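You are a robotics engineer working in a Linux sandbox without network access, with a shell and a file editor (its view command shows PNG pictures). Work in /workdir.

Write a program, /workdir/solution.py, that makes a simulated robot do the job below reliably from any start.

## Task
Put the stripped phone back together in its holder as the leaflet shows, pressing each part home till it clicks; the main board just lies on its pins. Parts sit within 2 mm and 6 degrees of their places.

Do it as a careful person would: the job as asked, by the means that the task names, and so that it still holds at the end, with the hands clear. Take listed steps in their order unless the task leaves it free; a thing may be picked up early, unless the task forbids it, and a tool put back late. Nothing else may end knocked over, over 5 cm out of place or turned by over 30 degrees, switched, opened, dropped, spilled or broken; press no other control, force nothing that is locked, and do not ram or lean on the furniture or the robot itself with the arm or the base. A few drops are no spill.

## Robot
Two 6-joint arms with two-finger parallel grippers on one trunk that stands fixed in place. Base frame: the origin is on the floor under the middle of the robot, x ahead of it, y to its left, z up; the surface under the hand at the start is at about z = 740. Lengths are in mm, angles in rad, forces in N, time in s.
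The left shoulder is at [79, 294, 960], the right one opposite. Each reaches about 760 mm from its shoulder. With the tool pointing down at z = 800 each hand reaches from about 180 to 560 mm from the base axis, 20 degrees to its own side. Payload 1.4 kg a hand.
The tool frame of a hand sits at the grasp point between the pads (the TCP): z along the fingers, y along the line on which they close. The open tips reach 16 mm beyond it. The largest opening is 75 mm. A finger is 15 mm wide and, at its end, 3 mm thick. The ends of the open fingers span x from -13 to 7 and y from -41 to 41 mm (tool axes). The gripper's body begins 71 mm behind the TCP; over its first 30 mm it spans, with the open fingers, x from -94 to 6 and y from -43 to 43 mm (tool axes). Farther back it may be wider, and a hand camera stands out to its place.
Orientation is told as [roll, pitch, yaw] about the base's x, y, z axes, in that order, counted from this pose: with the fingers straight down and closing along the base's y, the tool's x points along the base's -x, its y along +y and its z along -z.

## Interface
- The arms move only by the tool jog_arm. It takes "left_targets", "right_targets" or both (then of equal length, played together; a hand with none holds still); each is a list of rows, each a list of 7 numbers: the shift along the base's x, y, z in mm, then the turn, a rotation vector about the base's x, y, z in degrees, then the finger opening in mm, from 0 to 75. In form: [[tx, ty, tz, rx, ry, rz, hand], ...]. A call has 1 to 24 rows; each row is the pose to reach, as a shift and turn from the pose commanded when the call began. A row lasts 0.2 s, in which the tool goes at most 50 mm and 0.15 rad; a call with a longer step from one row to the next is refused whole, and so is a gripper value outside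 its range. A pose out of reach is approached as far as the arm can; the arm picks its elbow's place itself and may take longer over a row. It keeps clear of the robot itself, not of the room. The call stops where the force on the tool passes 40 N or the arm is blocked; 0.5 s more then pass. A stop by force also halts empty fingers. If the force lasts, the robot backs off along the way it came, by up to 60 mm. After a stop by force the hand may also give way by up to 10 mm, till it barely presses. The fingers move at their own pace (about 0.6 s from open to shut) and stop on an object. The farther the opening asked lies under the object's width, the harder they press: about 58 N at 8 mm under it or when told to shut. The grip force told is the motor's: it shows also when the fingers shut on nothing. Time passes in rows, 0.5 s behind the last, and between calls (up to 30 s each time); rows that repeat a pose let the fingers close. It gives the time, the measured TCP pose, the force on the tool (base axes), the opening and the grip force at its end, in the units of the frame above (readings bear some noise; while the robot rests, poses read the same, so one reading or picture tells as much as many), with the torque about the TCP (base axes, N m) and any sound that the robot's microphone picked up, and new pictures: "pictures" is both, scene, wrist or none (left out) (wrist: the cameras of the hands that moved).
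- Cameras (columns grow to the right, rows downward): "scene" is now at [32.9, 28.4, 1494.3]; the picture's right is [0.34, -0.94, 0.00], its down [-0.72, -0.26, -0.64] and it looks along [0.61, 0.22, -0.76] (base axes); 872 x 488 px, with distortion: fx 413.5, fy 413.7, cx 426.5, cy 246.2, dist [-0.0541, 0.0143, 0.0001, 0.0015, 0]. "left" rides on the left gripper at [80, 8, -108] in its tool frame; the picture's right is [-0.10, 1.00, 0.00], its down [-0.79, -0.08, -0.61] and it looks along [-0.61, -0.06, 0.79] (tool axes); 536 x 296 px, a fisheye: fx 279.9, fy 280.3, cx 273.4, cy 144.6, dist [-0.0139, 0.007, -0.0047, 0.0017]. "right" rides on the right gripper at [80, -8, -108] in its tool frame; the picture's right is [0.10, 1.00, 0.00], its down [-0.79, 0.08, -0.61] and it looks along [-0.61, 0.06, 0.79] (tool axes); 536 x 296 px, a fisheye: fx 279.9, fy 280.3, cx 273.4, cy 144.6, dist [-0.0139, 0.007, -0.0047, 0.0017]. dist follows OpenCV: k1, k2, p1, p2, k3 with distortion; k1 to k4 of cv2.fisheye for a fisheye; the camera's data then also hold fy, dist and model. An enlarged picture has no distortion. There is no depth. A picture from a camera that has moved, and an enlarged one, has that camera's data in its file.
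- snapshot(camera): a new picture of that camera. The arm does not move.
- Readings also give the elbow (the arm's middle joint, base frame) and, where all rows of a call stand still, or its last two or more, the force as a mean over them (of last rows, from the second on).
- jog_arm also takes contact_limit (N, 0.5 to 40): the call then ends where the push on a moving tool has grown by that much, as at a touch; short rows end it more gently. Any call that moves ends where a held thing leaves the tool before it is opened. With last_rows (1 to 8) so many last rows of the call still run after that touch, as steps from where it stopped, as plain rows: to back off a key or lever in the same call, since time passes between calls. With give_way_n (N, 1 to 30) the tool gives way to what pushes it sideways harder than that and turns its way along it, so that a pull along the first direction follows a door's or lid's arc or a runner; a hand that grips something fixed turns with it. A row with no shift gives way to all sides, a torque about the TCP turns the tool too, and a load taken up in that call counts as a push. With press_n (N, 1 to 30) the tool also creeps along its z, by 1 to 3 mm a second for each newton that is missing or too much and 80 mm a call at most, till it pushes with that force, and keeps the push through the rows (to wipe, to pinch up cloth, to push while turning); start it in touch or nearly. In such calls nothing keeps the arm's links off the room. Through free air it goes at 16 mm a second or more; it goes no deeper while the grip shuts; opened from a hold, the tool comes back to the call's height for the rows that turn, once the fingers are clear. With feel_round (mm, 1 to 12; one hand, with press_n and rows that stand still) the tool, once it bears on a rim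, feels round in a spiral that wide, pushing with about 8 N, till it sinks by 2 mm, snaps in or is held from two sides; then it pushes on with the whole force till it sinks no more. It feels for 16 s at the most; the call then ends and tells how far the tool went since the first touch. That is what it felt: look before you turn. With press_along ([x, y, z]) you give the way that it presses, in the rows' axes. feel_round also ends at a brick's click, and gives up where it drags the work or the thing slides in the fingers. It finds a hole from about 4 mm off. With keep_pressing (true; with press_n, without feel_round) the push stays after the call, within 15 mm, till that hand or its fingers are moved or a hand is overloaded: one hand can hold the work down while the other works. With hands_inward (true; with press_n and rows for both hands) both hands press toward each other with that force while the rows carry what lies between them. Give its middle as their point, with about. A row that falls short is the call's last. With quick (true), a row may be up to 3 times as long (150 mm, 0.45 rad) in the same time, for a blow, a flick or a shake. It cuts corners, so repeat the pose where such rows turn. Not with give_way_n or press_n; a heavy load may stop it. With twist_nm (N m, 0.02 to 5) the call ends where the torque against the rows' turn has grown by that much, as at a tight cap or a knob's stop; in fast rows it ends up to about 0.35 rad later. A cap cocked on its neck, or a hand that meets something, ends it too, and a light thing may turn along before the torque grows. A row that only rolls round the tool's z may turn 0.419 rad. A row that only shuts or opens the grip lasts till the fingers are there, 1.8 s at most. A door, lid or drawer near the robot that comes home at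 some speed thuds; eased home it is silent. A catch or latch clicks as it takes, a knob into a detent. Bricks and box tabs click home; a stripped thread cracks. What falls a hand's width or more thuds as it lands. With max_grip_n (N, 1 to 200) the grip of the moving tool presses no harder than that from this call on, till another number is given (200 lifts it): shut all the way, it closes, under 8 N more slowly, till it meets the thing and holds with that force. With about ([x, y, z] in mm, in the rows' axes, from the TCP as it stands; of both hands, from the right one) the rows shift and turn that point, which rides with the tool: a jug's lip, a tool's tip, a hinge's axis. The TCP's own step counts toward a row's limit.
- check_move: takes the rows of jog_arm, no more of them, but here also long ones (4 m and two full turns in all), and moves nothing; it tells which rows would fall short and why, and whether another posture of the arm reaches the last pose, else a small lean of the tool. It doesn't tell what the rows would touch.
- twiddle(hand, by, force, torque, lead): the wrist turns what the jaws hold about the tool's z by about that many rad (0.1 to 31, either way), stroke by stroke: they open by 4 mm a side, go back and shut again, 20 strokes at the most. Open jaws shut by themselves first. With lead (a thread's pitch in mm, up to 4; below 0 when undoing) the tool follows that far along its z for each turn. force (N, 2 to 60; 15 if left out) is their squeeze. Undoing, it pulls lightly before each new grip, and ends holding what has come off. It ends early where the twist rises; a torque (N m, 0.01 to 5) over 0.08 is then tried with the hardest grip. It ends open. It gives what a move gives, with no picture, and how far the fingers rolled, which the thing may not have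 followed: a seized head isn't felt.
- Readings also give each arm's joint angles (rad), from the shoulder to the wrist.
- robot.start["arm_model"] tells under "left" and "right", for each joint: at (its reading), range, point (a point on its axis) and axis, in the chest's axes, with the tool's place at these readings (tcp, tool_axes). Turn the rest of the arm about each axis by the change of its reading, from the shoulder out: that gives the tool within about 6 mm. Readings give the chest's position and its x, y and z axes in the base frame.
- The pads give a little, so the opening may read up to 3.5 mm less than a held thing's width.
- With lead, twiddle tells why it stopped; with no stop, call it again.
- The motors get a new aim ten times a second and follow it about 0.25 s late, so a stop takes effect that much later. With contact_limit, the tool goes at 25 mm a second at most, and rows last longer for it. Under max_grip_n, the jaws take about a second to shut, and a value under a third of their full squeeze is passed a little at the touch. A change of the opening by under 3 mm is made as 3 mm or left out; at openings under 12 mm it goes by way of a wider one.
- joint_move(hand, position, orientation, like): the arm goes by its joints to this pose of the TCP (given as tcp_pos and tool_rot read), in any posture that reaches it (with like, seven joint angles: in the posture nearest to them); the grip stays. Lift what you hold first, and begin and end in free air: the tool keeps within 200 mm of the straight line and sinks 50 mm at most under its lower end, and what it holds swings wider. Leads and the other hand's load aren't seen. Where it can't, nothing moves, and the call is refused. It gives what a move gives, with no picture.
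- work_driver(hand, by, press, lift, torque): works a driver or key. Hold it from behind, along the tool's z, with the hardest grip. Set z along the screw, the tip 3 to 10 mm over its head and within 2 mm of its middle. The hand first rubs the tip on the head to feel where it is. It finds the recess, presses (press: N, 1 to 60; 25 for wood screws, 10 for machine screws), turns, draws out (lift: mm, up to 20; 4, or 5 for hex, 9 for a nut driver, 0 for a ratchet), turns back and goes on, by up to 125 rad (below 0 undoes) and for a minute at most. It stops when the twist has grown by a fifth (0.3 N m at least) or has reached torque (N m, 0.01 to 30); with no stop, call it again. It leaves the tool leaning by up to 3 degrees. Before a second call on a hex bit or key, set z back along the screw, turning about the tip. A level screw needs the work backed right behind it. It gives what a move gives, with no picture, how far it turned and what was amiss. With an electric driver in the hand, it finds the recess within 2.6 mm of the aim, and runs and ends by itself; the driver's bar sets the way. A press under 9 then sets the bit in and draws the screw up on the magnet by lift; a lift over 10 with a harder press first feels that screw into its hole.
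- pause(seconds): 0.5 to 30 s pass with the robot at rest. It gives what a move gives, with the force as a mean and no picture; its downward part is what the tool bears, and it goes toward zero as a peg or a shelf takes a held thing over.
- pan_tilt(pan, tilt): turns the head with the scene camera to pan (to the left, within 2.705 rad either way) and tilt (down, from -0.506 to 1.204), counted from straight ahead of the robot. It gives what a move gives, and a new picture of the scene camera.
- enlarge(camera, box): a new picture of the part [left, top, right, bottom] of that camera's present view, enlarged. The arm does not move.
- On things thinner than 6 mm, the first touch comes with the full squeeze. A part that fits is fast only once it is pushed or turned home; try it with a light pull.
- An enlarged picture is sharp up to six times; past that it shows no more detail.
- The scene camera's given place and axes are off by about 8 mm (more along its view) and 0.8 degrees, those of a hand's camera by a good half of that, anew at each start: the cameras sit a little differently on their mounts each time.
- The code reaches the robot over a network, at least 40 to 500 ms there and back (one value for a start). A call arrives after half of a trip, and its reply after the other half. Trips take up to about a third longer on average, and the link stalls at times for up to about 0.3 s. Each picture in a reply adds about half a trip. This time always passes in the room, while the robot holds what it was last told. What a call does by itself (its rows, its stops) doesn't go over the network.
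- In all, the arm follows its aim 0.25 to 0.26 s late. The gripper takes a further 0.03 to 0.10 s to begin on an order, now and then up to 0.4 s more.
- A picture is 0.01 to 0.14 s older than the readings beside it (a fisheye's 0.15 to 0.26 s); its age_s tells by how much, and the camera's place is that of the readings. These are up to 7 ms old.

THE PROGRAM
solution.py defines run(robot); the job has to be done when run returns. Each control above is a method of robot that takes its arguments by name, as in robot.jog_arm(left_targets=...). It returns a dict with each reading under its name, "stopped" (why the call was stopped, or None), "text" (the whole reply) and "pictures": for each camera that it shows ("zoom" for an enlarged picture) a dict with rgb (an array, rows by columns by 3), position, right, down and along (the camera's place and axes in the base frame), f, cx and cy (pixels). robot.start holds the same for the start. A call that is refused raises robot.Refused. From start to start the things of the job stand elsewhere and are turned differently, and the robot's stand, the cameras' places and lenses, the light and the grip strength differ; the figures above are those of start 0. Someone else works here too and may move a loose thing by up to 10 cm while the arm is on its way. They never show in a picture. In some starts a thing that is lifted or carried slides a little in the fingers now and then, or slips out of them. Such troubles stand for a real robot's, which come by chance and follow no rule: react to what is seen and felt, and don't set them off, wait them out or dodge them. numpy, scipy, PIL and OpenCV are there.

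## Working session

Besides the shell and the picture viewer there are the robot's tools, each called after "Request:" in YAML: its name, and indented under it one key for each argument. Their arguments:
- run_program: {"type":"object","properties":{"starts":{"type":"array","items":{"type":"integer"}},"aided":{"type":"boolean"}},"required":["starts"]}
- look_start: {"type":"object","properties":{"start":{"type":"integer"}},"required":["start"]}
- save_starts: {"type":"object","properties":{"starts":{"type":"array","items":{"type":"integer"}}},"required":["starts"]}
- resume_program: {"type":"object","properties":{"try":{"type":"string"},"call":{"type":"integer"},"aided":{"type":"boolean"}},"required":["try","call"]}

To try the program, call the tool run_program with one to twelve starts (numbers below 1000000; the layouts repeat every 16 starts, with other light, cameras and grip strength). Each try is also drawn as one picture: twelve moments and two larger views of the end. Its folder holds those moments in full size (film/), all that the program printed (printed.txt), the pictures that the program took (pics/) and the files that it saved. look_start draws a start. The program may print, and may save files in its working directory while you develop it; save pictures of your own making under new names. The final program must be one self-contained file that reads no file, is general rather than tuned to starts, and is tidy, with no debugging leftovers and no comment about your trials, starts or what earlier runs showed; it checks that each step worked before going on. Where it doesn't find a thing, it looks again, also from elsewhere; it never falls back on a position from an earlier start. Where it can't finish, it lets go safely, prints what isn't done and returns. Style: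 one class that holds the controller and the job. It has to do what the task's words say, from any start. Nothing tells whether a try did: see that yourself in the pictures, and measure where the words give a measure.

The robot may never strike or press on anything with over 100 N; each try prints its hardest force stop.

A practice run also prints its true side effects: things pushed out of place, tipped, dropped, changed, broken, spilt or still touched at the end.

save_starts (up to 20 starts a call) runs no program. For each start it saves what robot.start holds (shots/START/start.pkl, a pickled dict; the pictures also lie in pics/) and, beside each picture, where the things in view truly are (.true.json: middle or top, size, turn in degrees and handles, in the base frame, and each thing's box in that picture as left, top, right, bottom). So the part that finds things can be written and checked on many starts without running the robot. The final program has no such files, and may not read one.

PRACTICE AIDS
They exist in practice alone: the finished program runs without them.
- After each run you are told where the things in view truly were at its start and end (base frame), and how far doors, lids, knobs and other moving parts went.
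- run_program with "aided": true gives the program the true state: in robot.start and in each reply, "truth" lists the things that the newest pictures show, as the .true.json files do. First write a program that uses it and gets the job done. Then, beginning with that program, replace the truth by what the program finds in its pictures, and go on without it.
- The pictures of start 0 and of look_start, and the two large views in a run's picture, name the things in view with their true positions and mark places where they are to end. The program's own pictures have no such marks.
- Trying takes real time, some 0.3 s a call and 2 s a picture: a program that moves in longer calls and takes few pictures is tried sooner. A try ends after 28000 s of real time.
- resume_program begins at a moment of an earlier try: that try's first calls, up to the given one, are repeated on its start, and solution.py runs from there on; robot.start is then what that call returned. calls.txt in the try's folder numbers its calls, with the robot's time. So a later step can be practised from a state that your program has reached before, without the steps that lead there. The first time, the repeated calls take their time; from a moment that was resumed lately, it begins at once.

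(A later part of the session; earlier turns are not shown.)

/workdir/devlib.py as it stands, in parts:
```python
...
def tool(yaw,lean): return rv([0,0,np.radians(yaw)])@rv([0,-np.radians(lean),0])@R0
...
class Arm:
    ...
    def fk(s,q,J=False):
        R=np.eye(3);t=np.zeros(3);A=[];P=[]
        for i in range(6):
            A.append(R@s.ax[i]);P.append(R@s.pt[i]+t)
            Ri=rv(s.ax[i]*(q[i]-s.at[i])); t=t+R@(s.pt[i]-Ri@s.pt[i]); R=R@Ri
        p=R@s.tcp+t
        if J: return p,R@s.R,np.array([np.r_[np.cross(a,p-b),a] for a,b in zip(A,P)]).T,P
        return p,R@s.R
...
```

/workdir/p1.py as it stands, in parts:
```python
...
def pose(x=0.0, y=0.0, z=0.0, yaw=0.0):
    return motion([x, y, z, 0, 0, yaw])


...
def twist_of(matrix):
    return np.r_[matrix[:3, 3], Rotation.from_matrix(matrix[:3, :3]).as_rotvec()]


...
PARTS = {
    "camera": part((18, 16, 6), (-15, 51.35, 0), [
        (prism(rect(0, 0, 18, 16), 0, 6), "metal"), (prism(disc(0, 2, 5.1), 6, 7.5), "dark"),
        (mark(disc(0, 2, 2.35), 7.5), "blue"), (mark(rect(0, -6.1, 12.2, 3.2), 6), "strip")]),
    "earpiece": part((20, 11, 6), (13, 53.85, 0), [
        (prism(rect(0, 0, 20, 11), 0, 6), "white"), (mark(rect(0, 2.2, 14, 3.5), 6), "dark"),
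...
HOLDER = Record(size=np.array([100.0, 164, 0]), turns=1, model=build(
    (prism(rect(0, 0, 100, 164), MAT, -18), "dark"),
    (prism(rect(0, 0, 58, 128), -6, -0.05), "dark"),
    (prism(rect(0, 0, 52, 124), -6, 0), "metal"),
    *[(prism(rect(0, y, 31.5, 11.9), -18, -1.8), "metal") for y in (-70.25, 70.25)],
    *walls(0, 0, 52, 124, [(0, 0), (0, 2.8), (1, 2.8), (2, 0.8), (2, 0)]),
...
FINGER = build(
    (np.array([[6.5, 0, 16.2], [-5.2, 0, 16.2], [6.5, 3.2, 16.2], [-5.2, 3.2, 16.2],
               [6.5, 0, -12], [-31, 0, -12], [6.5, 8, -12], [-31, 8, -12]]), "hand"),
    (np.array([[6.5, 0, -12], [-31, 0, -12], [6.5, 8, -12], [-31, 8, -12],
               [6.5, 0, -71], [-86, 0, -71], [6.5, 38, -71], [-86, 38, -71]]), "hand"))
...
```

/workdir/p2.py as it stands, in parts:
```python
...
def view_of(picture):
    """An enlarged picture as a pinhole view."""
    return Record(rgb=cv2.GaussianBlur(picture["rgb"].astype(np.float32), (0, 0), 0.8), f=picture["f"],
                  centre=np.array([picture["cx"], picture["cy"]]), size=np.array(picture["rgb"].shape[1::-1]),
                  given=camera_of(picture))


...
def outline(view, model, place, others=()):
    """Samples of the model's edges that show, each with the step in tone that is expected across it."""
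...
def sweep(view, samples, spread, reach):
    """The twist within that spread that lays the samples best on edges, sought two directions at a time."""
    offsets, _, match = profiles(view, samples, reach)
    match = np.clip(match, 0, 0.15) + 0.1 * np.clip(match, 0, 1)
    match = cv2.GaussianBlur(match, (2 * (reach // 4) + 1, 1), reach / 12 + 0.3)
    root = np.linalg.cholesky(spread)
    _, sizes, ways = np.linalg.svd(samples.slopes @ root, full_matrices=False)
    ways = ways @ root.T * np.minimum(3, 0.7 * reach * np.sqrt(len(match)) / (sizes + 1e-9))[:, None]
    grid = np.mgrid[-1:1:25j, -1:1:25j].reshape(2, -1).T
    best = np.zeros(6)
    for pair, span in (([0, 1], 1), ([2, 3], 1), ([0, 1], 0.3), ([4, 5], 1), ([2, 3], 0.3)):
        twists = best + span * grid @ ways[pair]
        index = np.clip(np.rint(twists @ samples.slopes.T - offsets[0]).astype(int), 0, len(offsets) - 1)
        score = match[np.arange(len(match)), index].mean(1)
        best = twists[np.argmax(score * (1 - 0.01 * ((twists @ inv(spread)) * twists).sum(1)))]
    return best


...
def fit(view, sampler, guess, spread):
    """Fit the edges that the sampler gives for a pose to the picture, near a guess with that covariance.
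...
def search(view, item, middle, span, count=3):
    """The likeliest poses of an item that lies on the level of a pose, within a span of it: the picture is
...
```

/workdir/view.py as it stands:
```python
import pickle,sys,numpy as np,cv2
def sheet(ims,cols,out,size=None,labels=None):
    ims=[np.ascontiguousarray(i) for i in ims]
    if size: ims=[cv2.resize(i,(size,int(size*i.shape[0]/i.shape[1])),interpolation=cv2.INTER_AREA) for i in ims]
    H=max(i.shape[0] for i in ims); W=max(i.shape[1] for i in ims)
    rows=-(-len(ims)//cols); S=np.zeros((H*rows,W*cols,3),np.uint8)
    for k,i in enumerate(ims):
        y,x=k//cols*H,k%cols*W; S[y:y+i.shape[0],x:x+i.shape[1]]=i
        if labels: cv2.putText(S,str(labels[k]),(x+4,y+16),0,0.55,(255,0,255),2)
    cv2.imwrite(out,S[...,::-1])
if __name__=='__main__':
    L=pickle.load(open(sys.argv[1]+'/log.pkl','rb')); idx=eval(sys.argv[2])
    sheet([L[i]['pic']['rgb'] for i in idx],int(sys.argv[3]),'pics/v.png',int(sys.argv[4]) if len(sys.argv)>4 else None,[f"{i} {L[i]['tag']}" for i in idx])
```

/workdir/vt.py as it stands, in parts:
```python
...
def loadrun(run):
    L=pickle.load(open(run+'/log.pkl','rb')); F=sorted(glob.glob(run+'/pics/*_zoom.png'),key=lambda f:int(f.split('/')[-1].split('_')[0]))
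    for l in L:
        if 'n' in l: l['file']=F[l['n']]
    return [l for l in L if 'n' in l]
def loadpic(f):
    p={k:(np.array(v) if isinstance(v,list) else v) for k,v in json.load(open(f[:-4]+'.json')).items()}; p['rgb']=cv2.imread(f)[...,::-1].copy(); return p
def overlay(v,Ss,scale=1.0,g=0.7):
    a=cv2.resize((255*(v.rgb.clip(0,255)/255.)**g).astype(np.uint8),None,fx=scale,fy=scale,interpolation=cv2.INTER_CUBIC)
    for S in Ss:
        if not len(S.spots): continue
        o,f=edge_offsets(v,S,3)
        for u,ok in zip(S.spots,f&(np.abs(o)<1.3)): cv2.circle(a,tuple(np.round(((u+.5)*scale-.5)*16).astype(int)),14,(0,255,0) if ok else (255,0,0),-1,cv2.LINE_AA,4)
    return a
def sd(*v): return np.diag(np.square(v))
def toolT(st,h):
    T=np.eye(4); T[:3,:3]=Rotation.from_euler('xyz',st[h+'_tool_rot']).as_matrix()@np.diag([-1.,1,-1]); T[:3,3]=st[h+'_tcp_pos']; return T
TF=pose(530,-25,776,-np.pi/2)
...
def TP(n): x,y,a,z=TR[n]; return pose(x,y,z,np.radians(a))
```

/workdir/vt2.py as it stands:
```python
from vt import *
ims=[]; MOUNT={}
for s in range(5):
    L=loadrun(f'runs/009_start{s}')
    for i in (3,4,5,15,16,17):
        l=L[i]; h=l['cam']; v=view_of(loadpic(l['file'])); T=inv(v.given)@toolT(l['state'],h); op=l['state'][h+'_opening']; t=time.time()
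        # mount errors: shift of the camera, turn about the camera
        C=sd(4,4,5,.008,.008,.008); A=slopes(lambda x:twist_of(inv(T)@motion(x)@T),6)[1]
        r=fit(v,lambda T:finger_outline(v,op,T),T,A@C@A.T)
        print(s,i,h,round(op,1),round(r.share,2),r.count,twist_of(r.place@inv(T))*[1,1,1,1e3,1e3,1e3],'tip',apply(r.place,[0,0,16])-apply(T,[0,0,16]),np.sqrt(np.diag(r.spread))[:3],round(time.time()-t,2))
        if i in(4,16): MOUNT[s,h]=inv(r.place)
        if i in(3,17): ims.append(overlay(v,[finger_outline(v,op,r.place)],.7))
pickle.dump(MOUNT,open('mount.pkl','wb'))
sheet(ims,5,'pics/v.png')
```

View /workdir/pics/v.png

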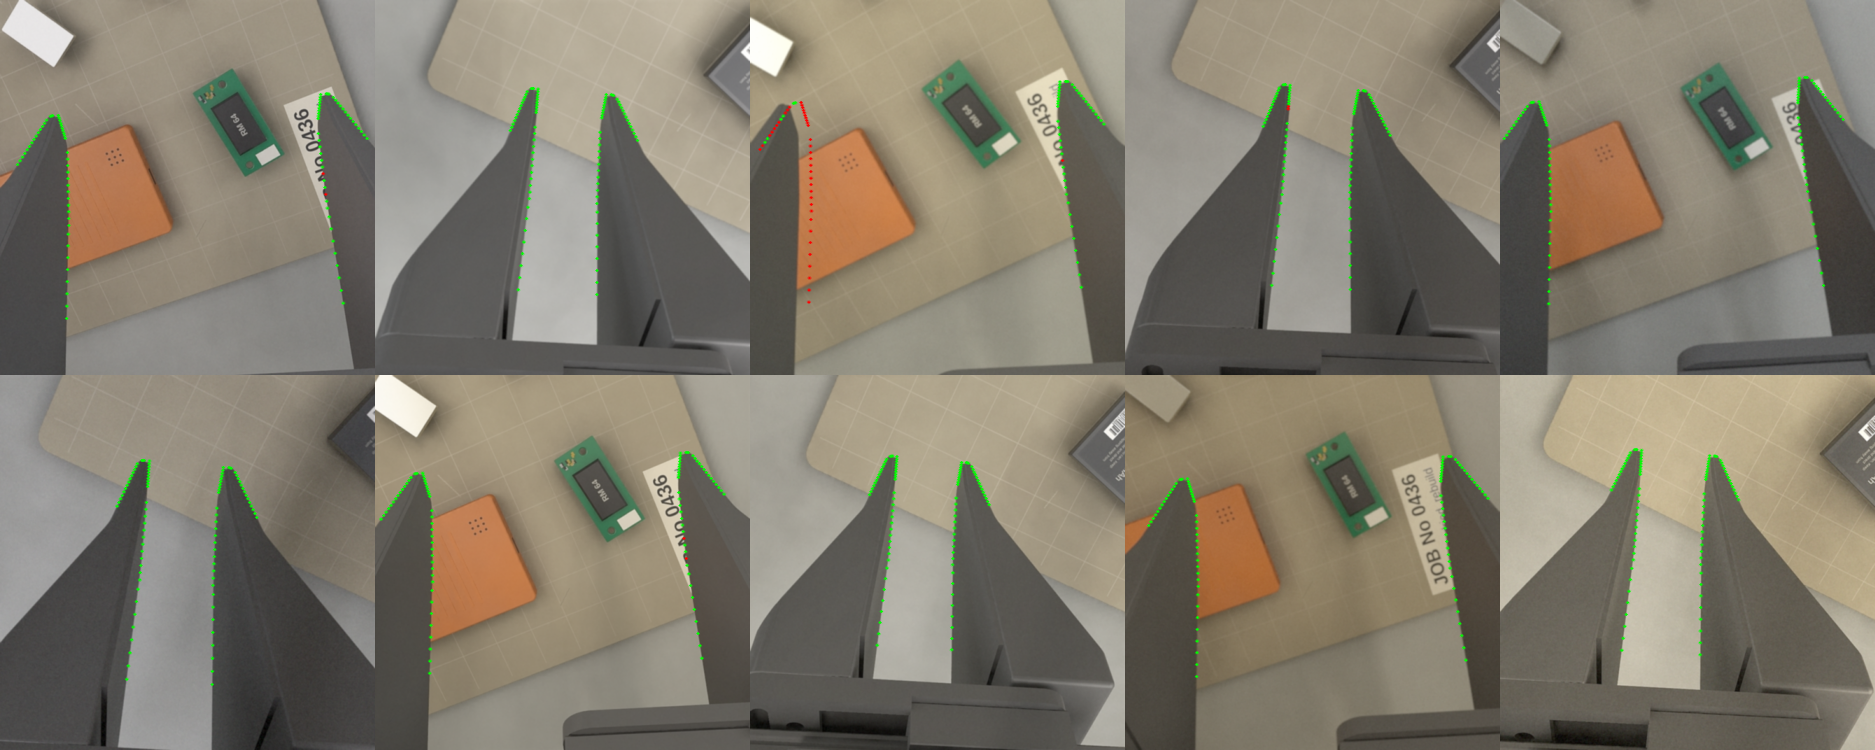

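```bash
cd /workdir && python3 - <<'E'
s=open('p2.py').read()
s=s.replace("sought two directions at a time","sought three directions at a time")
s=s.replace('''    grid = np.mgrid[-1:1:25j, -1:1:25j].reshape(2, -1).T
    best = np.zeros(6)
    for pair, span in (([0, 1], 1), ([2, 3], 1), ([0, 1], 0.3), ([4, 5], 1), ([2, 3], 0.3)):
        twists = best + span * grid @ ways[pair]
''','''    grid = np.mgrid[-1:1:17j, -1:1:17j, -1:1:13j].reshape(3, -1).T
    best = np.zeros(6)
    for first, span in ((0, 1), (3, 1), (0, 0.3), (2, 0.4)):
        twists = best + span * grid @ ways[first:first + 3]
''')
open('p2.py','w').write(s)
E
python3 vt2.py | awk '{print $1,$2,$3,$5,$6}' | tr '\n' ';'
cat > vt3.py <<'E'
from vt import *
MOUNT=pickle.load(open('mount.pkl','rb'))
def hand(tool,op):
    return [(FINGER,tool@pose(y=op/2)),(FINGER,tool@np.diag([1,-1,1,1.])@pose(y=op/2))]
if __name__=='__main__':
  ims=[];OBS=[]
  for s in range(5):
    L=loadrun(f'runs/009_start{s}')
    for i,l in enumerate(L):
        if l['tag'] in('fing','scene'): continue
        n=[k for k in list(PARTS)+['frame'] if l['tag'].lstrip('A') in k][0]
        h=l['cam']; v=view_of(loadpic(l['file'])); oth=hand(inv(MOUNT[s,h]),l['state'][h+'_opening']); t=time.time()
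        it=PARTS.get(n,HOLDER); G=inv(toolT(l['state'],h)@MOUNT[s,h])@(TF if n=='frame' else TP(n))
        C=search(v,it,G,(45,45),2)
        r=fit(v,lambda T:outline(v,it.model,T,oth),C[0][1],sd(*( [3,3] if n in('frame','back cover','battery') else [2,2]),8,.04,.04,.06))
        print(s,i,f'{n:14s}',[round(c[0],2) for c in C],round(r.share,2),r.count,twist_of(inv(G)@r.place)*[1,1,1,57,57,57],np.sqrt(np.diag(r.spread))*[1,1,1,57,57,57],round(time.time()-t,2))
        OBS.append((n,l['file'],oth,r.place,r.share))
        if s==int(sys.argv[1]): ims.append(overlay(v,[outline(v,it.model,r.place,oth)],.7))
  sheet(ims,5,'pics/v.png'); pickle.dump([(a,b,[o[1] for o in c],d,e) for a,b,c,d,e in OBS],open('obs.pkl','wb'))
E
python3 vt3.py 2 | cut -c1-150
```

```text
0 3 left 0.98 94;0 4 left 0.91 94;0 5 left 0.83 94;0 15 right 1.0 94;0 16 right 1.0 94;0 17 right 1.0 94;1 3 left 1.0 90;1 4 left 0.94 94;1 5 left 0.68 94;1 15 right 1.0 94;1 16 right 1.0 94;1 17 right 0.98 94;2 3 left 1.0 91;2 4 left 0.95 94;2 5 left 0.79 94;2 15 right 1.0 91;2 16 right 1.0 94;2 17 right 0.99 94;3 3 left 0.98 94;3 4 left 0.96 94;3 5 left 0.86 94;3 15 right 1.0 94;3 16 right 1.0 94;3 17 right 1.0 94;4 3 left 1.0 94;4 4 left 1.0 94;4 5 left 0.85 94;4 15 right 0.98 93;4 16 right 1.0 94;4 17 right 1.0 94;0 6 motor          [0.96, 0.17] 1.0 40 [ 2.51 -2.32 -7.    0.37 -0.38 -0.  ] [0.27 0.22 0.98 2.14 2.14 3.42] 0.08
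0 7 main board     [0.83, 0.32] 0.95 175 [ 0.73 -2.54 -3.71 -1.24  0.98 -2.78] [0.04 0.04 0.37 1.15 0.82 0.09] 0.39
0 8 back cover     [0.81, 0.56] 0.98 138 [ 1.37 -0.53 -2.62 -0.95 -1.05 -2.76] [0.07 0.08 0.17 0.46 0.47 0.09] 0.67
0 9 shield         [0.81, 0.38] 1.0 58 [ 1.71 -3.33 -2.27 -0.38 -0.51 -2.74] [0.13 0.14 0.58 1.89 1.83 0.27] 0.24
0 10 motor          [0.75, 0.16] 0.9 49 [-4.52  3.42 -6.64 -1.41  0.75  0.68] [0.08 0.57 0.92 0.69 0.76 2.95] 0.13
0 11 main board     [0.74, 0.35] 0.91 203 [-4.34  0.14 -0.67 -2.79  1.27 -3.2 ] [0.03 0.16 0.23 0.31 0.38 0.23] 0.28
0 12 back cover     [0.64, 0.44] 0.99 136 [-5.67  0.72 -2.81 -2.05  0.85 -2.87] [0.05 0.45 0.29 0.32 0.29 0.07] 0.28
0 13 camera         [0.62, 0.35] 0.9 115 [-4.15  1.36 -5.07 -3.48  0.66 -2.98] [0.15 0.46 0.43 0.39 0.41 0.34] 0.47
0 14 shield         [0.71, 0.37] 0.83 90 [-2.25  0.88 -2.25 -1.71  1.95 -3.37] [0.27 0.42 0.53 0.44 0.5  0.36] 0.17
0 18 loudspeaker    [0.88, 0.44] 0.88 99 [-2.89  1.36  0.65 -0.04  0.59  0.18] [0.22 0.2  0.63 1.94 1.81 0.32] 0.3
0 19 charging port  [0.91, 0.47] 0.98 88 [-0.46 -0.57 -2.82 -1.91 -0.51 -0.07] [0.18 0.26 0.86 1.77 1.61 0.33] 0.28
0 20 battery        [0.85, 0.36] 1.0 208 [-0.76 -1.18 -0.85 -0.83 -0.13 -0.03] [0.08 0.08 0.27 0.69 0.69 0.08] 0.39
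0 21 frame          [0.69, 0.36] 0.9 632 [-1.91  0.07  1.06 -0.    0.57  0.06] [0.02 0.03 0.07 0.09 0.1  0.02] 2.94
0 22 loudspeaker    [0.76, 0.35] 0.92 107 [-1.69  0.54 -0.79 -1.03  0.49  0.39] [0.13 0.4  0.64 0.61 0.63 0.31] 0.68
0 23 charging port  [0.82, 0.33] 0.91 82 [-1.64  1.77 -2.92 -0.04 -1.13 -0.11] [0.46 0.16 0.7  0.76 0.59 0.42] 0.67
0 24 earpiece       [0.72, 0.36] 0.95 91 [ 1.5   2.73 -1.05 -0.2  -0.33 -0.12] [0.11 0.44 0.44 0.54 0.69 0.57] 0.69
0 25 battery        [0.68, 0.35] 0.94 250 [ 0.01  0.12 -1.43 -0.02 -0.18 -0.03] [0.07 0.14 0.22 0.18 0.23 0.1 ] 0.6
1 6 motor          [0.96, 0.15] 0.95 40 [ 3.12  2.52 -1.53 -0.37 -0.6   0.  ] [0.25 0.24 0.92 2.14 2.14 3.42] 0.14
1 7 main board     [0.9, 0.32] 0.93 181 [-0.03  3.43  3.19 -1.   -0.91  2.54] [0.04 0.05 0.34 0.94 0.74 0.1 ] 0.65
1 8 back cover     [0.76, 0.53] 0.97 129 [-1.27  3.95  4.3   1.2  -2.4   2.41] [0.06 0.09 0.18 0.47 0.44 0.1 ] 1.23
1 9 shield         [0.81, 0.37] 0.98 63 [ 4.13  1.02  6.36  0.68 -0.99  2.46] [0.11 0.14 0.45 1.87 1.98 0.26] 0.28
1 10 motor          [0.88, 0.18] 0.98 50 [ 9.02  5.29 -6.48  0.56 -2.32  0.47] [0.1  0.48 0.86 0.69 0.75 3.25] 0.12
1 11 main board     [0.78, 0.34] 0.92 209 [ 4.57  2.17  0.76  0.69 -2.83  2.65] [0.04 0.14 0.25 0.35 0.42 0.22] 0.42
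1 12 back cover     [0.72, 0.49] 0.94 140 [ 4.04  5.33  1.87  1.76 -3.32  2.27] [0.05 0.41 0.29 0.32 0.32 0.06] 0.89
1 13 camera         [0.67, 0.3] 0.84 111 [ 6.93  9.78  1.99  1.85 -2.5   1.98] [0.11 0.45 0.46 0.45 0.61 0.39] 1.32
1 14 shield         [0.76, 0.39] 0.77 87 [12.58 -0.06  0.48  2.05  0.21  4.23] [0.42 0.35 0.64 0.59 0.61 0.34] 0.43
1 18 loudspeaker    [0.9, 0.46] 0.79 96 [-0.43 -2.07 -4.3  -1.32  1.55 -0.32] [0.24 0.21 0.78 1.83 1.73 0.35] 0.52
1 19 charging port  [0.92, 0.48] 0.9 84 [ 2.11  2.37 -7.29 -0.98 -0.79 -0.89] [0.24 0.28 1.01 1.7  1.79 0.35] 0.52
1 20 battery        [0.83, 0.31] 0.88 208 [ 0.06 -1.03 -3.23 -4.32 -0.99 -0.96] [0.06 0.09 0.3  0.52 0.58 0.08] 0.58
1 21 frame          [0.62, 0.31] 0.94 637 [ 4.8  -1.05 -5.41 -4.   -0.81 -0.75] [0.02 0.02 0.08 0.09 0.11 0.03] 5.11
1 22 loudspeaker    [0.71, 0.4] 0.92 106 [ 4.03 -5.66 -2.74 -4.1   0.82 -0.71] [0.14 0.44 0.65 0.59 0.63 0.32] 0.31
1 23 charging port  [0.79, 0.31] 0.87 86 [ 2.07  7.39 -6.78  0.37 -3.12 -0.86] [0.45 0.14 0.66 0.62 0.58 0.35] 0.35
1 24 earpiece       [0.67, 0.4] 0.96 89 [ 6.62 -2.2  -7.45 -3.55  0.25 -0.93] [0.14 0.49 0.49 0.57 0.71 0.56] 0.36
1 25 battery        [0.73, 0.27] 0.89 264 [ 3.4   0.49 -4.12 -3.17 -1.56 -1.06] [0.08 0.16 0.23 0.17 0.21 0.1 ] 0.56
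2 6 motor          [0.88, 0.17] 1.0 40 [  1.37  -0.83 -14.72  -0.33  -0.47  -0.  ] [0.25 0.24 1.   2.18 2.19 3.42] 0.09
2 7 main board     [0.82, 0.31] 0.97 174 [ 0.99 -1.   -4.79 -3.51  0.62 -2.26] [0.03 0.05 0.33 1.01 0.83 0.11] 0.41
2 8 back cover     [0.82, 0.58] 0.99 141 [ 1.32 -0.21 -2.58 -1.54 -0.49 -2.19] [0.07 0.08 0.18 0.46 0.49 0.07] 0.34
2 9 shield         [0.79, 0.4] 1.0 58 [ 1.42 -1.8  -4.42  0.97 -0.74 -2.46] [0.12 0.14 0.53 2.02 2.01 0.26] 0.15
2 10 motor          [0.89, 0.17] 0.94 50 [-6.34  3.9  -6.77 -1.28  1.91  0.73] [0.11 0.59 0.99 0.74 0.81 3.13] 0.07
2 11 main board     [0.8, 0.34] 0.87 201 [-5.36  1.59 -1.37 -2.71  1.61 -2.64] [0.03 0.15 0.24 0.33 0.38 0.22] 0.25
2 12 back cover     [0.69, 0.5] 0.99 134 [-6.35  1.05 -1.88 -2.05  1.39 -2.17] [0.05 0.44 0.29 0.33 0.3  0.07] 0.65
2 13 camera         [0.72, 0.37] 0.81 117 [-5.93  2.57 -5.36 -3.46  1.1  -2.24] [0.15 0.46 0.44 0.41 0.53 0.38] 0.96
2 14 shield         [0.61, 0.3] 0.91 88 [-2.89  2.84 -2.6  -0.3   2.61 -2.31] [0.26 0.36 0.52 0.48 0.5  0.33] 0.55
2 18 loudspeaker    [0.9, 0.46] 0.87 106 [-2.73  0.34  1.44  0.17  1.8   0.2 ] [0.21 0.19 0.58 1.83 1.67 0.31] 0.34
2 19 charging port  [0.93, 0.48] 0.85 91 [ 0.18  0.1  -1.59 -0.37  0.02 -0.21] [0.2  0.24 0.76 1.88 1.89 0.31] 0.35
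2 20 battery        [0.85, 0.3] 1.0 224 [-0.85 -0.89  0.63 -1.43  0.78 -0.1 ] [0.07 0.07 0.23 0.63 0.6  0.07] 0.43
2 21 frame          [0.66, 0.36] 0.93 687 [-0.09 -0.4   2.06 -1.44  1.23  0.18] [0.02 0.02 0.06 0.09 0.09 0.02] 3.57
2 22 loudspeaker    [0.89, 0.38] 0.86 111 [-1.49 -2.14 -0.22 -0.92  2.    0.29] [0.14 0.34 0.57 0.59 0.63 0.31] 0.7
2 23 charging port  [0.9, 0.42] 0.95 96 [ 0.04  2.58 -4.74  0.49  0.46 -0.05] [0.35 0.13 0.58 0.73 0.6  0.36] 0.36
2 24 earpiece       [0.84, 0.51] 0.84 95 [ 2.71  0.64 -3.39 -1.44  0.5  -0.08] [0.14 0.42 0.44 0.58 0.68 0.54] 0.34
2 25 battery        [0.86, 0.32] 0.87 256 [ 0.83 -0.59 -2.16 -1.45  0.09 -0.06] [0.08 0.17 0.27 0.2  0.24 0.1 ] 0.42
3 6 motor          [0.93, 0.16] 1.0 40 [ 5.56 -0.02 -5.48 -0.5  -0.08  0.  ] [0.24 0.24 1.3  2.23 2.22 3.42] 0.09
3 7 main board     [0.9, 0.34] 1.0 174 [ 1.84 -0.2  -2.07  0.74  1.16 -1.54] [0.04 0.04 0.34 1.17 0.86 0.09] 0.44
3 8 back cover     [0.82, 0.58] 0.98 133 [ 0.87  0.51 -1.59  1.64 -0.16 -1.45] [0.07 0.08 0.19 0.47 0.54 0.08] 0.51
3 9 shield         [0.84, 0.36] 1.0 58 [ 5.19 -2.74  0.09  0.7  -0.43 -1.4 ] [0.11 0.14 0.48 2.01 2.04 0.25] 0.19
3 10 motor          [0.89, 0.15] 0.94 51 [ 3.66  6.37 -5.48  1.87  0.29  0.06] [0.11 0.53 0.96 0.74 0.78 3.2 ] 0.06
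3 11 main board     [0.88, 0.36] 0.93 203 [ 1.75  2.88  0.96  1.19 -0.06 -1.85] [0.04 0.14 0.25 0.36 0.44 0.23] 0.25
3 12 back cover     [0.74, 0.5] 0.95 138 [-1.18  3.64 -0.14  1.58  0.44 -1.44] [0.05 0.42 0.31 0.34 0.32 0.07] 0.52
3 13 camera         [0.73, 0.35] 0.93 107 [ 1.62  6.54  0.98  0.77  0.99 -1.09] [0.13 0.47 0.48 0.43 0.57 0.39] 1.05
3 14 shield         [0.78, 0.36] 0.89 89 [ 6.17 -0.77  1.88  1.32 -0.71 -1.65] [0.28 0.33 0.55 0.51 0.52 0.3 ] 0.43
3 18 loudspeaker    [0.88, 0.46] 0.89 94 [-4.43  2.75  4.74  0.56  0.62  0.8 ] [0.23 0.21 0.64 2.04 1.93 0.31] 0.54
3 19 charging port  [0.92, 0.48] 0.93 84 [-2.3  -1.23  0.81 -0.03  0.73  0.46] [0.21 0.25 0.88 1.93 1.95 0.32] 0.34
3 20 battery        [0.84, 0.28] 1.0 205 [-0.22  1.17  1.66  2.17  0.62  0.73] [0.08 0.08 0.22 0.8  0.71 0.08] 0.39
3 21 frame          [0.65, 0.33] 0.91 714 [-7.2   1.61  7.12  3.14  1.66  0.8 ] [0.02 0.02 0.06 0.08 0.1  0.02] 3.1
3 22 loudspeaker    [0.86, 0.38] 0.91 93 [-4.95  5.72  0.84  1.94  0.29  1.34] [0.15 0.39 0.7  0.65 0.82 0.38] 0.4
3 23 charging port  [0.84, 0.42] 0.91 81 [-9.01 -0.5  -1.69  1.09  3.41  0.84] [0.43 0.17 0.73 0.85 0.66 0.41] 0.54
3 24 earpiece       [0.81, 0.52] 0.89 87 [-1.39  8.58  4.57  2.5  -0.53  0.27] [0.12 0.49 0.46 0.58 0.69 0.61] 0.4
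3 25 battery        [0.75, 0.33] 0.98 228 [-3.81  5.04  1.42  2.71  0.94  0.76] [0.08 0.16 0.26 0.2  0.25 0.1 ] 0.47
4 6 motor          [0.92, 0.17] 1.0 40 [ 7.9  -4.58 -9.51  0.23 -0.48 -0.  ] [0.25 0.23 1.07 2.21 2.21 3.42] 0.14
4 7 main board     [0.83, 0.33] 0.94 174 [ 4.27 -3.84 -1.22  1.61  0.21 -5.49] [0.03 0.05 0.32 1.26 0.9  0.1 ] 0.58
4 8 back cover     [0.79, 0.52] 0.99 135 [ 4.9  -0.84 -0.12  2.57 -0.57 -5.28] [0.07 0.07 0.22 0.43 0.57 0.08] 1.04
4 9 shield         [0.85, 0.37] 1.0 58 [  5.4   -8.12   0.86  -3.03  -0.18 173.6 ] [0.13 0.14 0.59 2.08 1.92 0.25] 0.2
4 10 motor          [0.9, 0.19] 0.96 50 [ 2.32  3.84 -6.93  0.07 -0.01  0.35] [0.09 0.52 0.91 0.73 0.78 2.97] 0.14
4 11 main board     [0.84, 0.34] 0.84 198 [ 0.88  0.82  0.99 -0.17 -0.04 -6.  ] [0.03 0.14 0.24 0.35 0.41 0.23] 0.43
4 12 back cover     [0.72, 0.52] 0.96 135 [-2.22  1.86  0.91  0.54  1.13 -5.62] [0.05 0.43 0.3  0.33 0.33 0.07] 0.84
4 13 camera         [0.65, 0.28] 0.76 119 [ 0.99  3.38 -0.77 -0.29  2.03 -5.43] [0.16 0.46 0.48 0.48 0.57 0.4 ] 0.85
4 14 shield         [0.77, 0.44] 0.82 87 [  2.67  -1.84   1.22   0.65  -1.4  173.03] [0.26 0.39 0.57 0.5  0.57 0.35] 0.29
4 18 loudspeaker    [0.89, 0.46] 0.89 99 [-1.93  1.94  5.96  0.22  1.32 -0.67] [0.22 0.21 0.6  2.04 1.94 0.3 ] 0.69
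4 19 charging port  [0.93, 0.45] 0.91 89 [-1.42  0.7   2.59 -0.35  0.22 -0.98] [0.2  0.25 0.83 1.88 1.93 0.32] 0.33
4 20 battery        [0.86, 0.32] 1.0 213 [ 0.07  1.37  4.15 -0.07  1.73 -0.96] [0.08 0.08 0.25 0.69 0.64 0.08] 0.37
4 21 frame          [0.61, 0.37] 0.91 704 [-1.35  0.47  6.72 -0.08  2.43 -0.54] [0.02 0.03 0.06 0.08 0.1  0.03] 3.13
4 22 loudspeaker    [0.86, 0.36] 0.9 110 [-3.99  0.47 -0.22  0.12  2.59 -0.32] [0.14 0.33 0.59 0.61 0.65 0.31] 0.55
4 23 charging port  [0.82, 0.34] 0.92 85 [-1.88  0.43 -3.79 -0.44  1.42 -0.64] [0.38 0.15 0.66 0.74 0.65 0.36] 0.46
4 24 earpiece       [0.69, 0.34] 0.91 93 [ 0.88  2.59 -0.7   0.41  1.61 -0.37] [0.14 0.45 0.45 0.58 0.63 0.54] 0.35
4 25 battery        [0.78, 0.35] 0.95 244 [-1.02  0.75 -1.    0.    1.94 -0.67] [0.07 0.16 0.25 0.19 0.25 0.1 ] 0.4
```

View /workdir/pics/v.png

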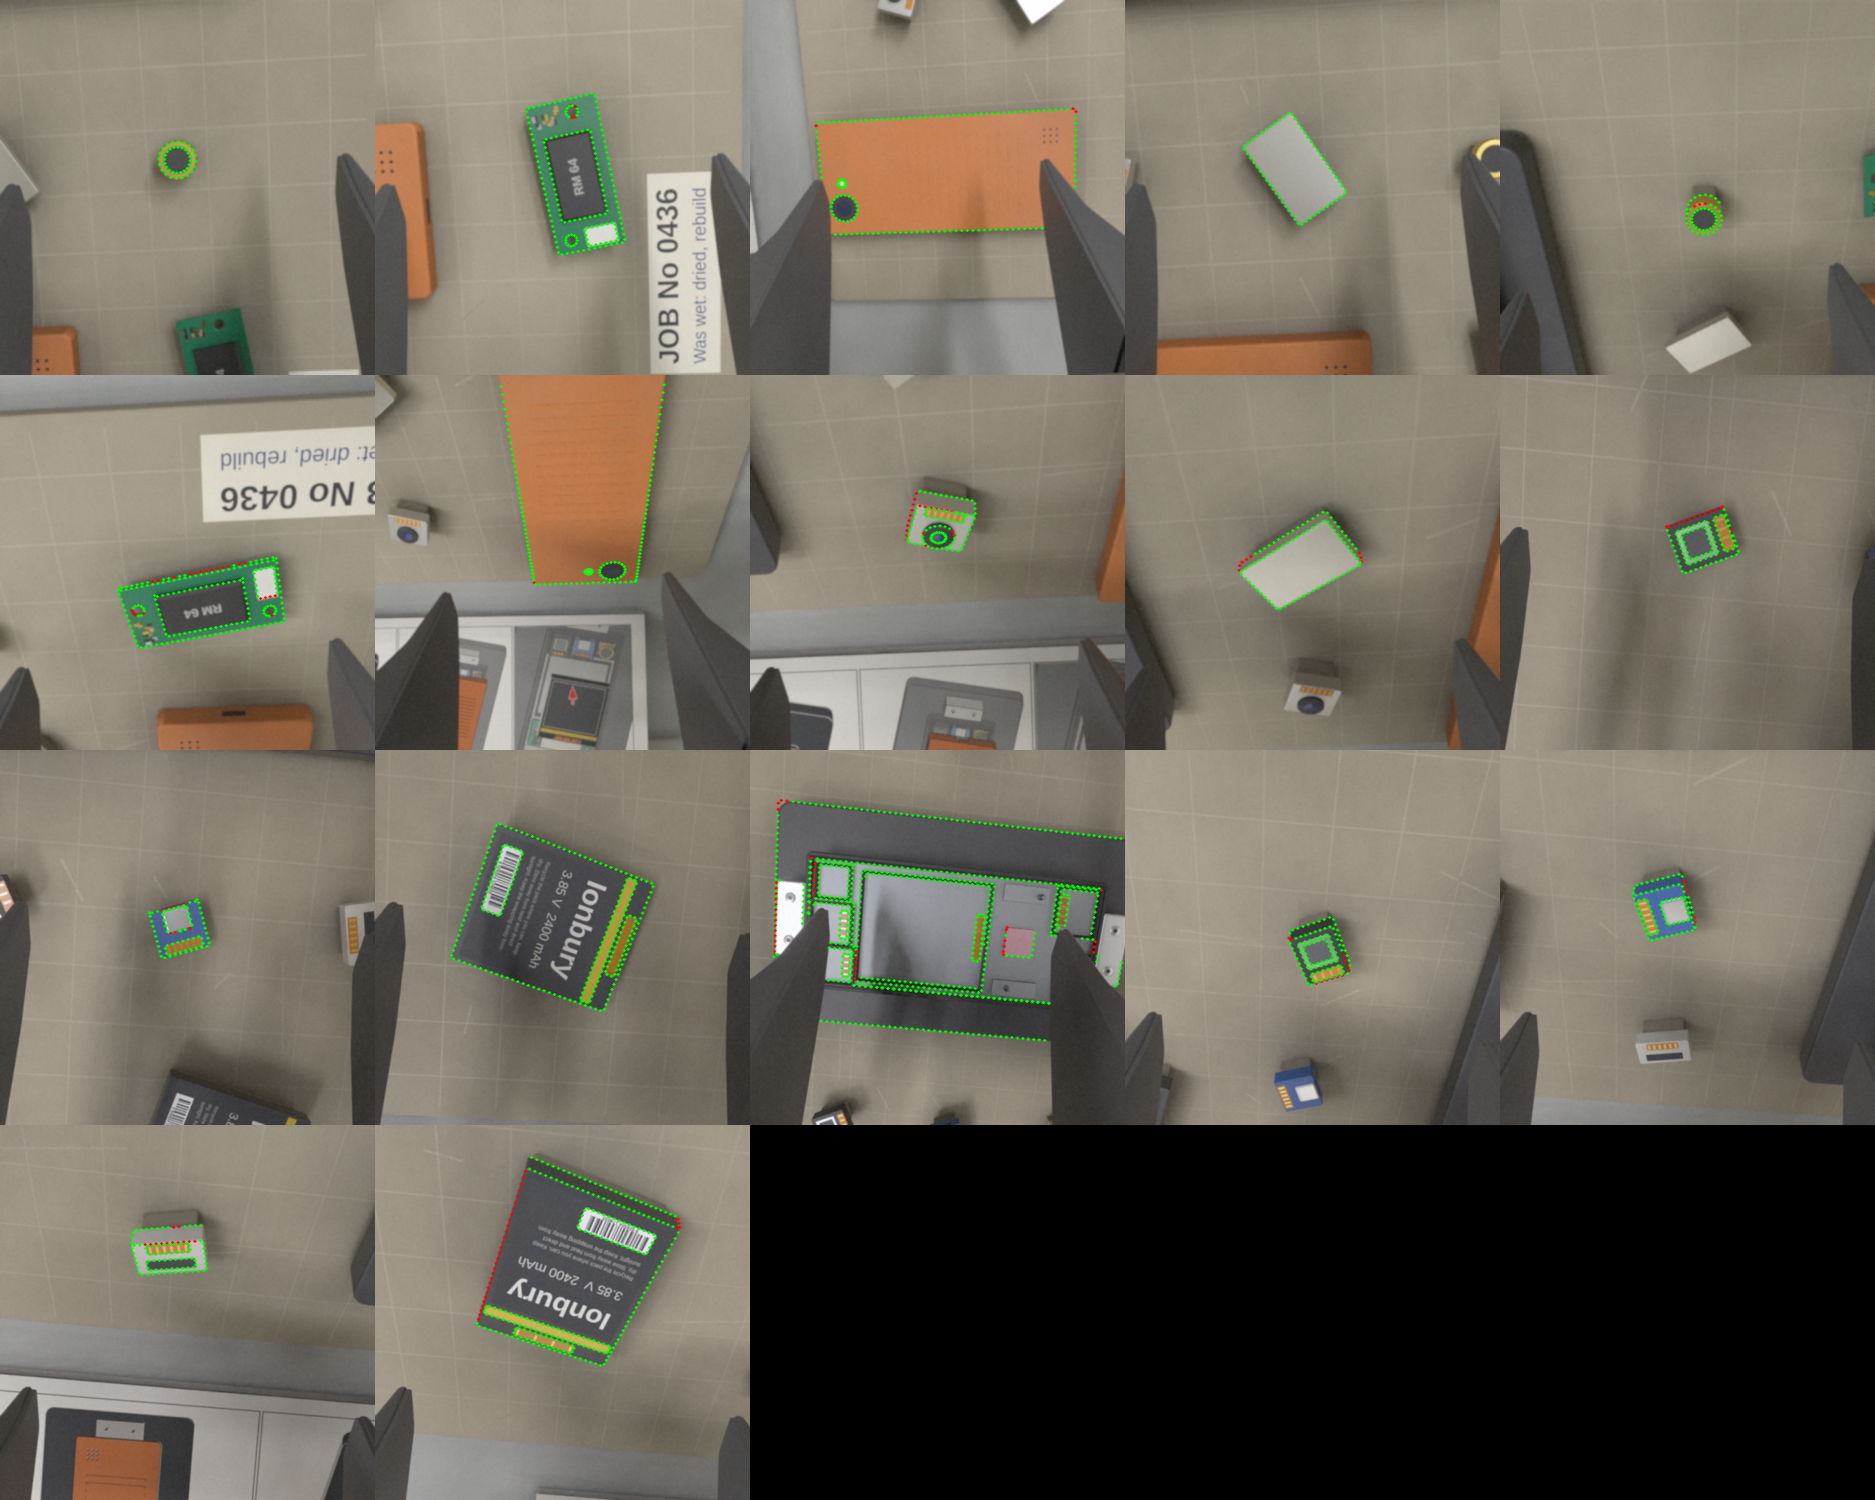

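```bash
cd /workdir && python3 - <<'E'
import pickle,numpy as np
L=pickle.load(open('runs/007_start0/log.pkl','rb'))
print(len(L)); print(L[20]); 
import devlib as dl
for st in (0,3):
    L=pickle.load(open(f'runs/007_start{st}/log.pkl','rb'))
    A=dl.Arm(pickle.load(open(f'shots/{st}/start.pkl','rb'))['arm_model']['right'])
    X=[];Y=[];Q=[]
    for l in L:
        s=l['state']; J=A.fk(l['q'],True)[2]; J[:3]/=1000
        X.append(l['qc']-l['q']); Y.append(J.T@np.r_[s['right_contact_force'],s['right_torque']]); Q.append(l['q'])
    X=np.array(X);Y=np.array(Y)
    for j in range(6):
        c,r,*_=np.linalg.lstsq(np.c_[X[:,j],np.ones(len(X))],Y[:,j],rcond=None); print(st,j,c,np.sqrt(r/len(X)),X[:,j].std())
E
cat e4.py
```

```text
70
{'h': 'right', 'tag': 'all8', 'qc': array([0.33847056, 0.88734922, 1.24388911, 0.83832397, 1.11095829,
       1.94670747]), 'q': array([0.34755365, 0.85916457, 1.2366412 , 0.82301244, 1.09754777,
       1.95859229]), 'state': {'stopped': None, 'time': 67.9, 'left_tcp_pos': [297.3, 328.7, 958.4], 'left_tool_rot': [-0.003, 0.017, 0.009], 'left_contact_force': [2.1, -0.2, -0.1], 'left_mean force': [1.98, 0.03, 0.22], 'left_torque': [-0.01, 0.01, 0.05], 'left_opening': 75.0, 'left_gripper_force': 0.0, 'left_joint angles': [-0.103, 0.061, 0.0, 1.852, 1.246, 1.569, -0.094], 'left_elbow': [96.0, 304.1, 1223.8], 'right_tcp_pos': [513.8, -16.4, 866.8], 'right_tool_rot': [0.042, 0.518, -1.546], 'right_contact_force': [0.3, 1.1, 1.8], 'right_mean force': [-0.28, 0.52, 1.92], 'right_torque': [0.09, 0.02, -0.03], 'right_opening': 75.0, 'right_gripper_force': 0.1, 'right_joint angles': [0.347, 0.859, 0.0, 1.237, 0.822, 1.096, 1.958], 'right_elbow': [267.0, -224.9, 1131.9], "right joints allow a turn about the tool's z of": [0.0, -4.014], 'chest position':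 [0.0, 0.0, 960.0], 'chest axes': [[1.0, 0.0, 0.0], [0.0, 1.0, 0.0], [0.0, 0.0, 1.0]], 'head pan, tilt': [0.344, 0.871]}, 'cam': 'right', 'n': 20, 'truth': None}
0 0 [17.84  0.53] [0.37] 0.002757809640594897
0 1 [-27.37   0.07] [0.46] 0.004932112254254193
0 2 [-49.87   0.09] [0.51] 0.009104094473002314
0 3 [-26.74   0.48] [0.4] 0.0047779062873403375
0 4 [ 2.96 -0.36] [0.08] 0.0027087788653707106
0 5 [-6.3 -0.1] [0.09] 0.004624990286969431
3 0 [16.94  0.58] [0.31] 0.0026506822710741875
3 1 [-35.21   0.2 ] [0.51] 0.005870571727664904
3 2 [-40.97   0.11] [0.66] 0.011101516434432777
3 3 [-34.82   0.7 ] [0.45] 0.0059615096536249435
3 4 [-0.03 -0.36] [0.09] 0.0027678942246949357
3 5 [-12.49  -0.17] [0.09] 0.004039198789757772
def run(robot):
    D=Dev(robot); h='right'; rng=np.random.default_rng(1)
    D.go('left',[300,330,960],tool(0,0))
    D.go(h,[450,-120,920],tool(-90,-28))
    D.go(h,(510,-25,850),tool(-90,-28),hold=3)
    q0=D.qc[h].copy(); J=D.A[h].fk(q0,True)[2]
    sg=np.sign(J[2]); sg[[0,5]]=1; a=np.array([.035,.09,.06,.075,.075,.06])*sg
    print(q0,a)
    W=[163,20,383,240]
    def ramp(p,q,n): return [p+(q-p)*k/n for k in range(1,n+1)]
    m1=np.array([0,1,0,0,0,0.]); mw=np.array([0,0,0,1,1,1.])
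    for shape in ['all2','all4','all8','staged','wrist','wristonly','j1only']:
        for t in range(10):
            d=rng.uniform(-1,1,6)*[.004,.004,.005,.01,.01,.01]
            if shape=='wrist': d*=mw+m1
            if shape=='wristonly': d*=mw
            if shape=='j1only': d*=m1
            q=q0+d; c=D.qc[h]
            if shape[:3]=='all': rows=ramp(c,q+a,3)+[q+a]+ramp(q+a,q,int(shape[3:]))+[q]*2
            elif shape=='staged': rows=ramp(c,c+a*m1,2)+ramp(c+a*m1,q+a,2)+[q+a]+ramp(q+a,q+a*m1,3)+ramp(q+a*m1,q,3)+[q]*2
            elif shape=='wrist': rows=ramp(c,c+a*m1,2)+ramp(c+a*m1,q+a*(m1+mw),2)+[q+a*(m1+mw)]+ramp(q+a*(m1+mw),q+a*m1,3)+ramp(q+a*m1,q,3)+[q]*2
            elif shape=='wristonly': rows=ramp(c,q+a*mw,2)+[q+a*mw]+ramp(q+a*mw,q,3)+[q]*2
            else: rows=ramp(c,q+a*m1,2)+[q+a*m1]+ramp(q+a*m1,q,3)+[q]*2
            D.play(h,rows)
            D.zoom(h,W,shape)
    D.save()
```

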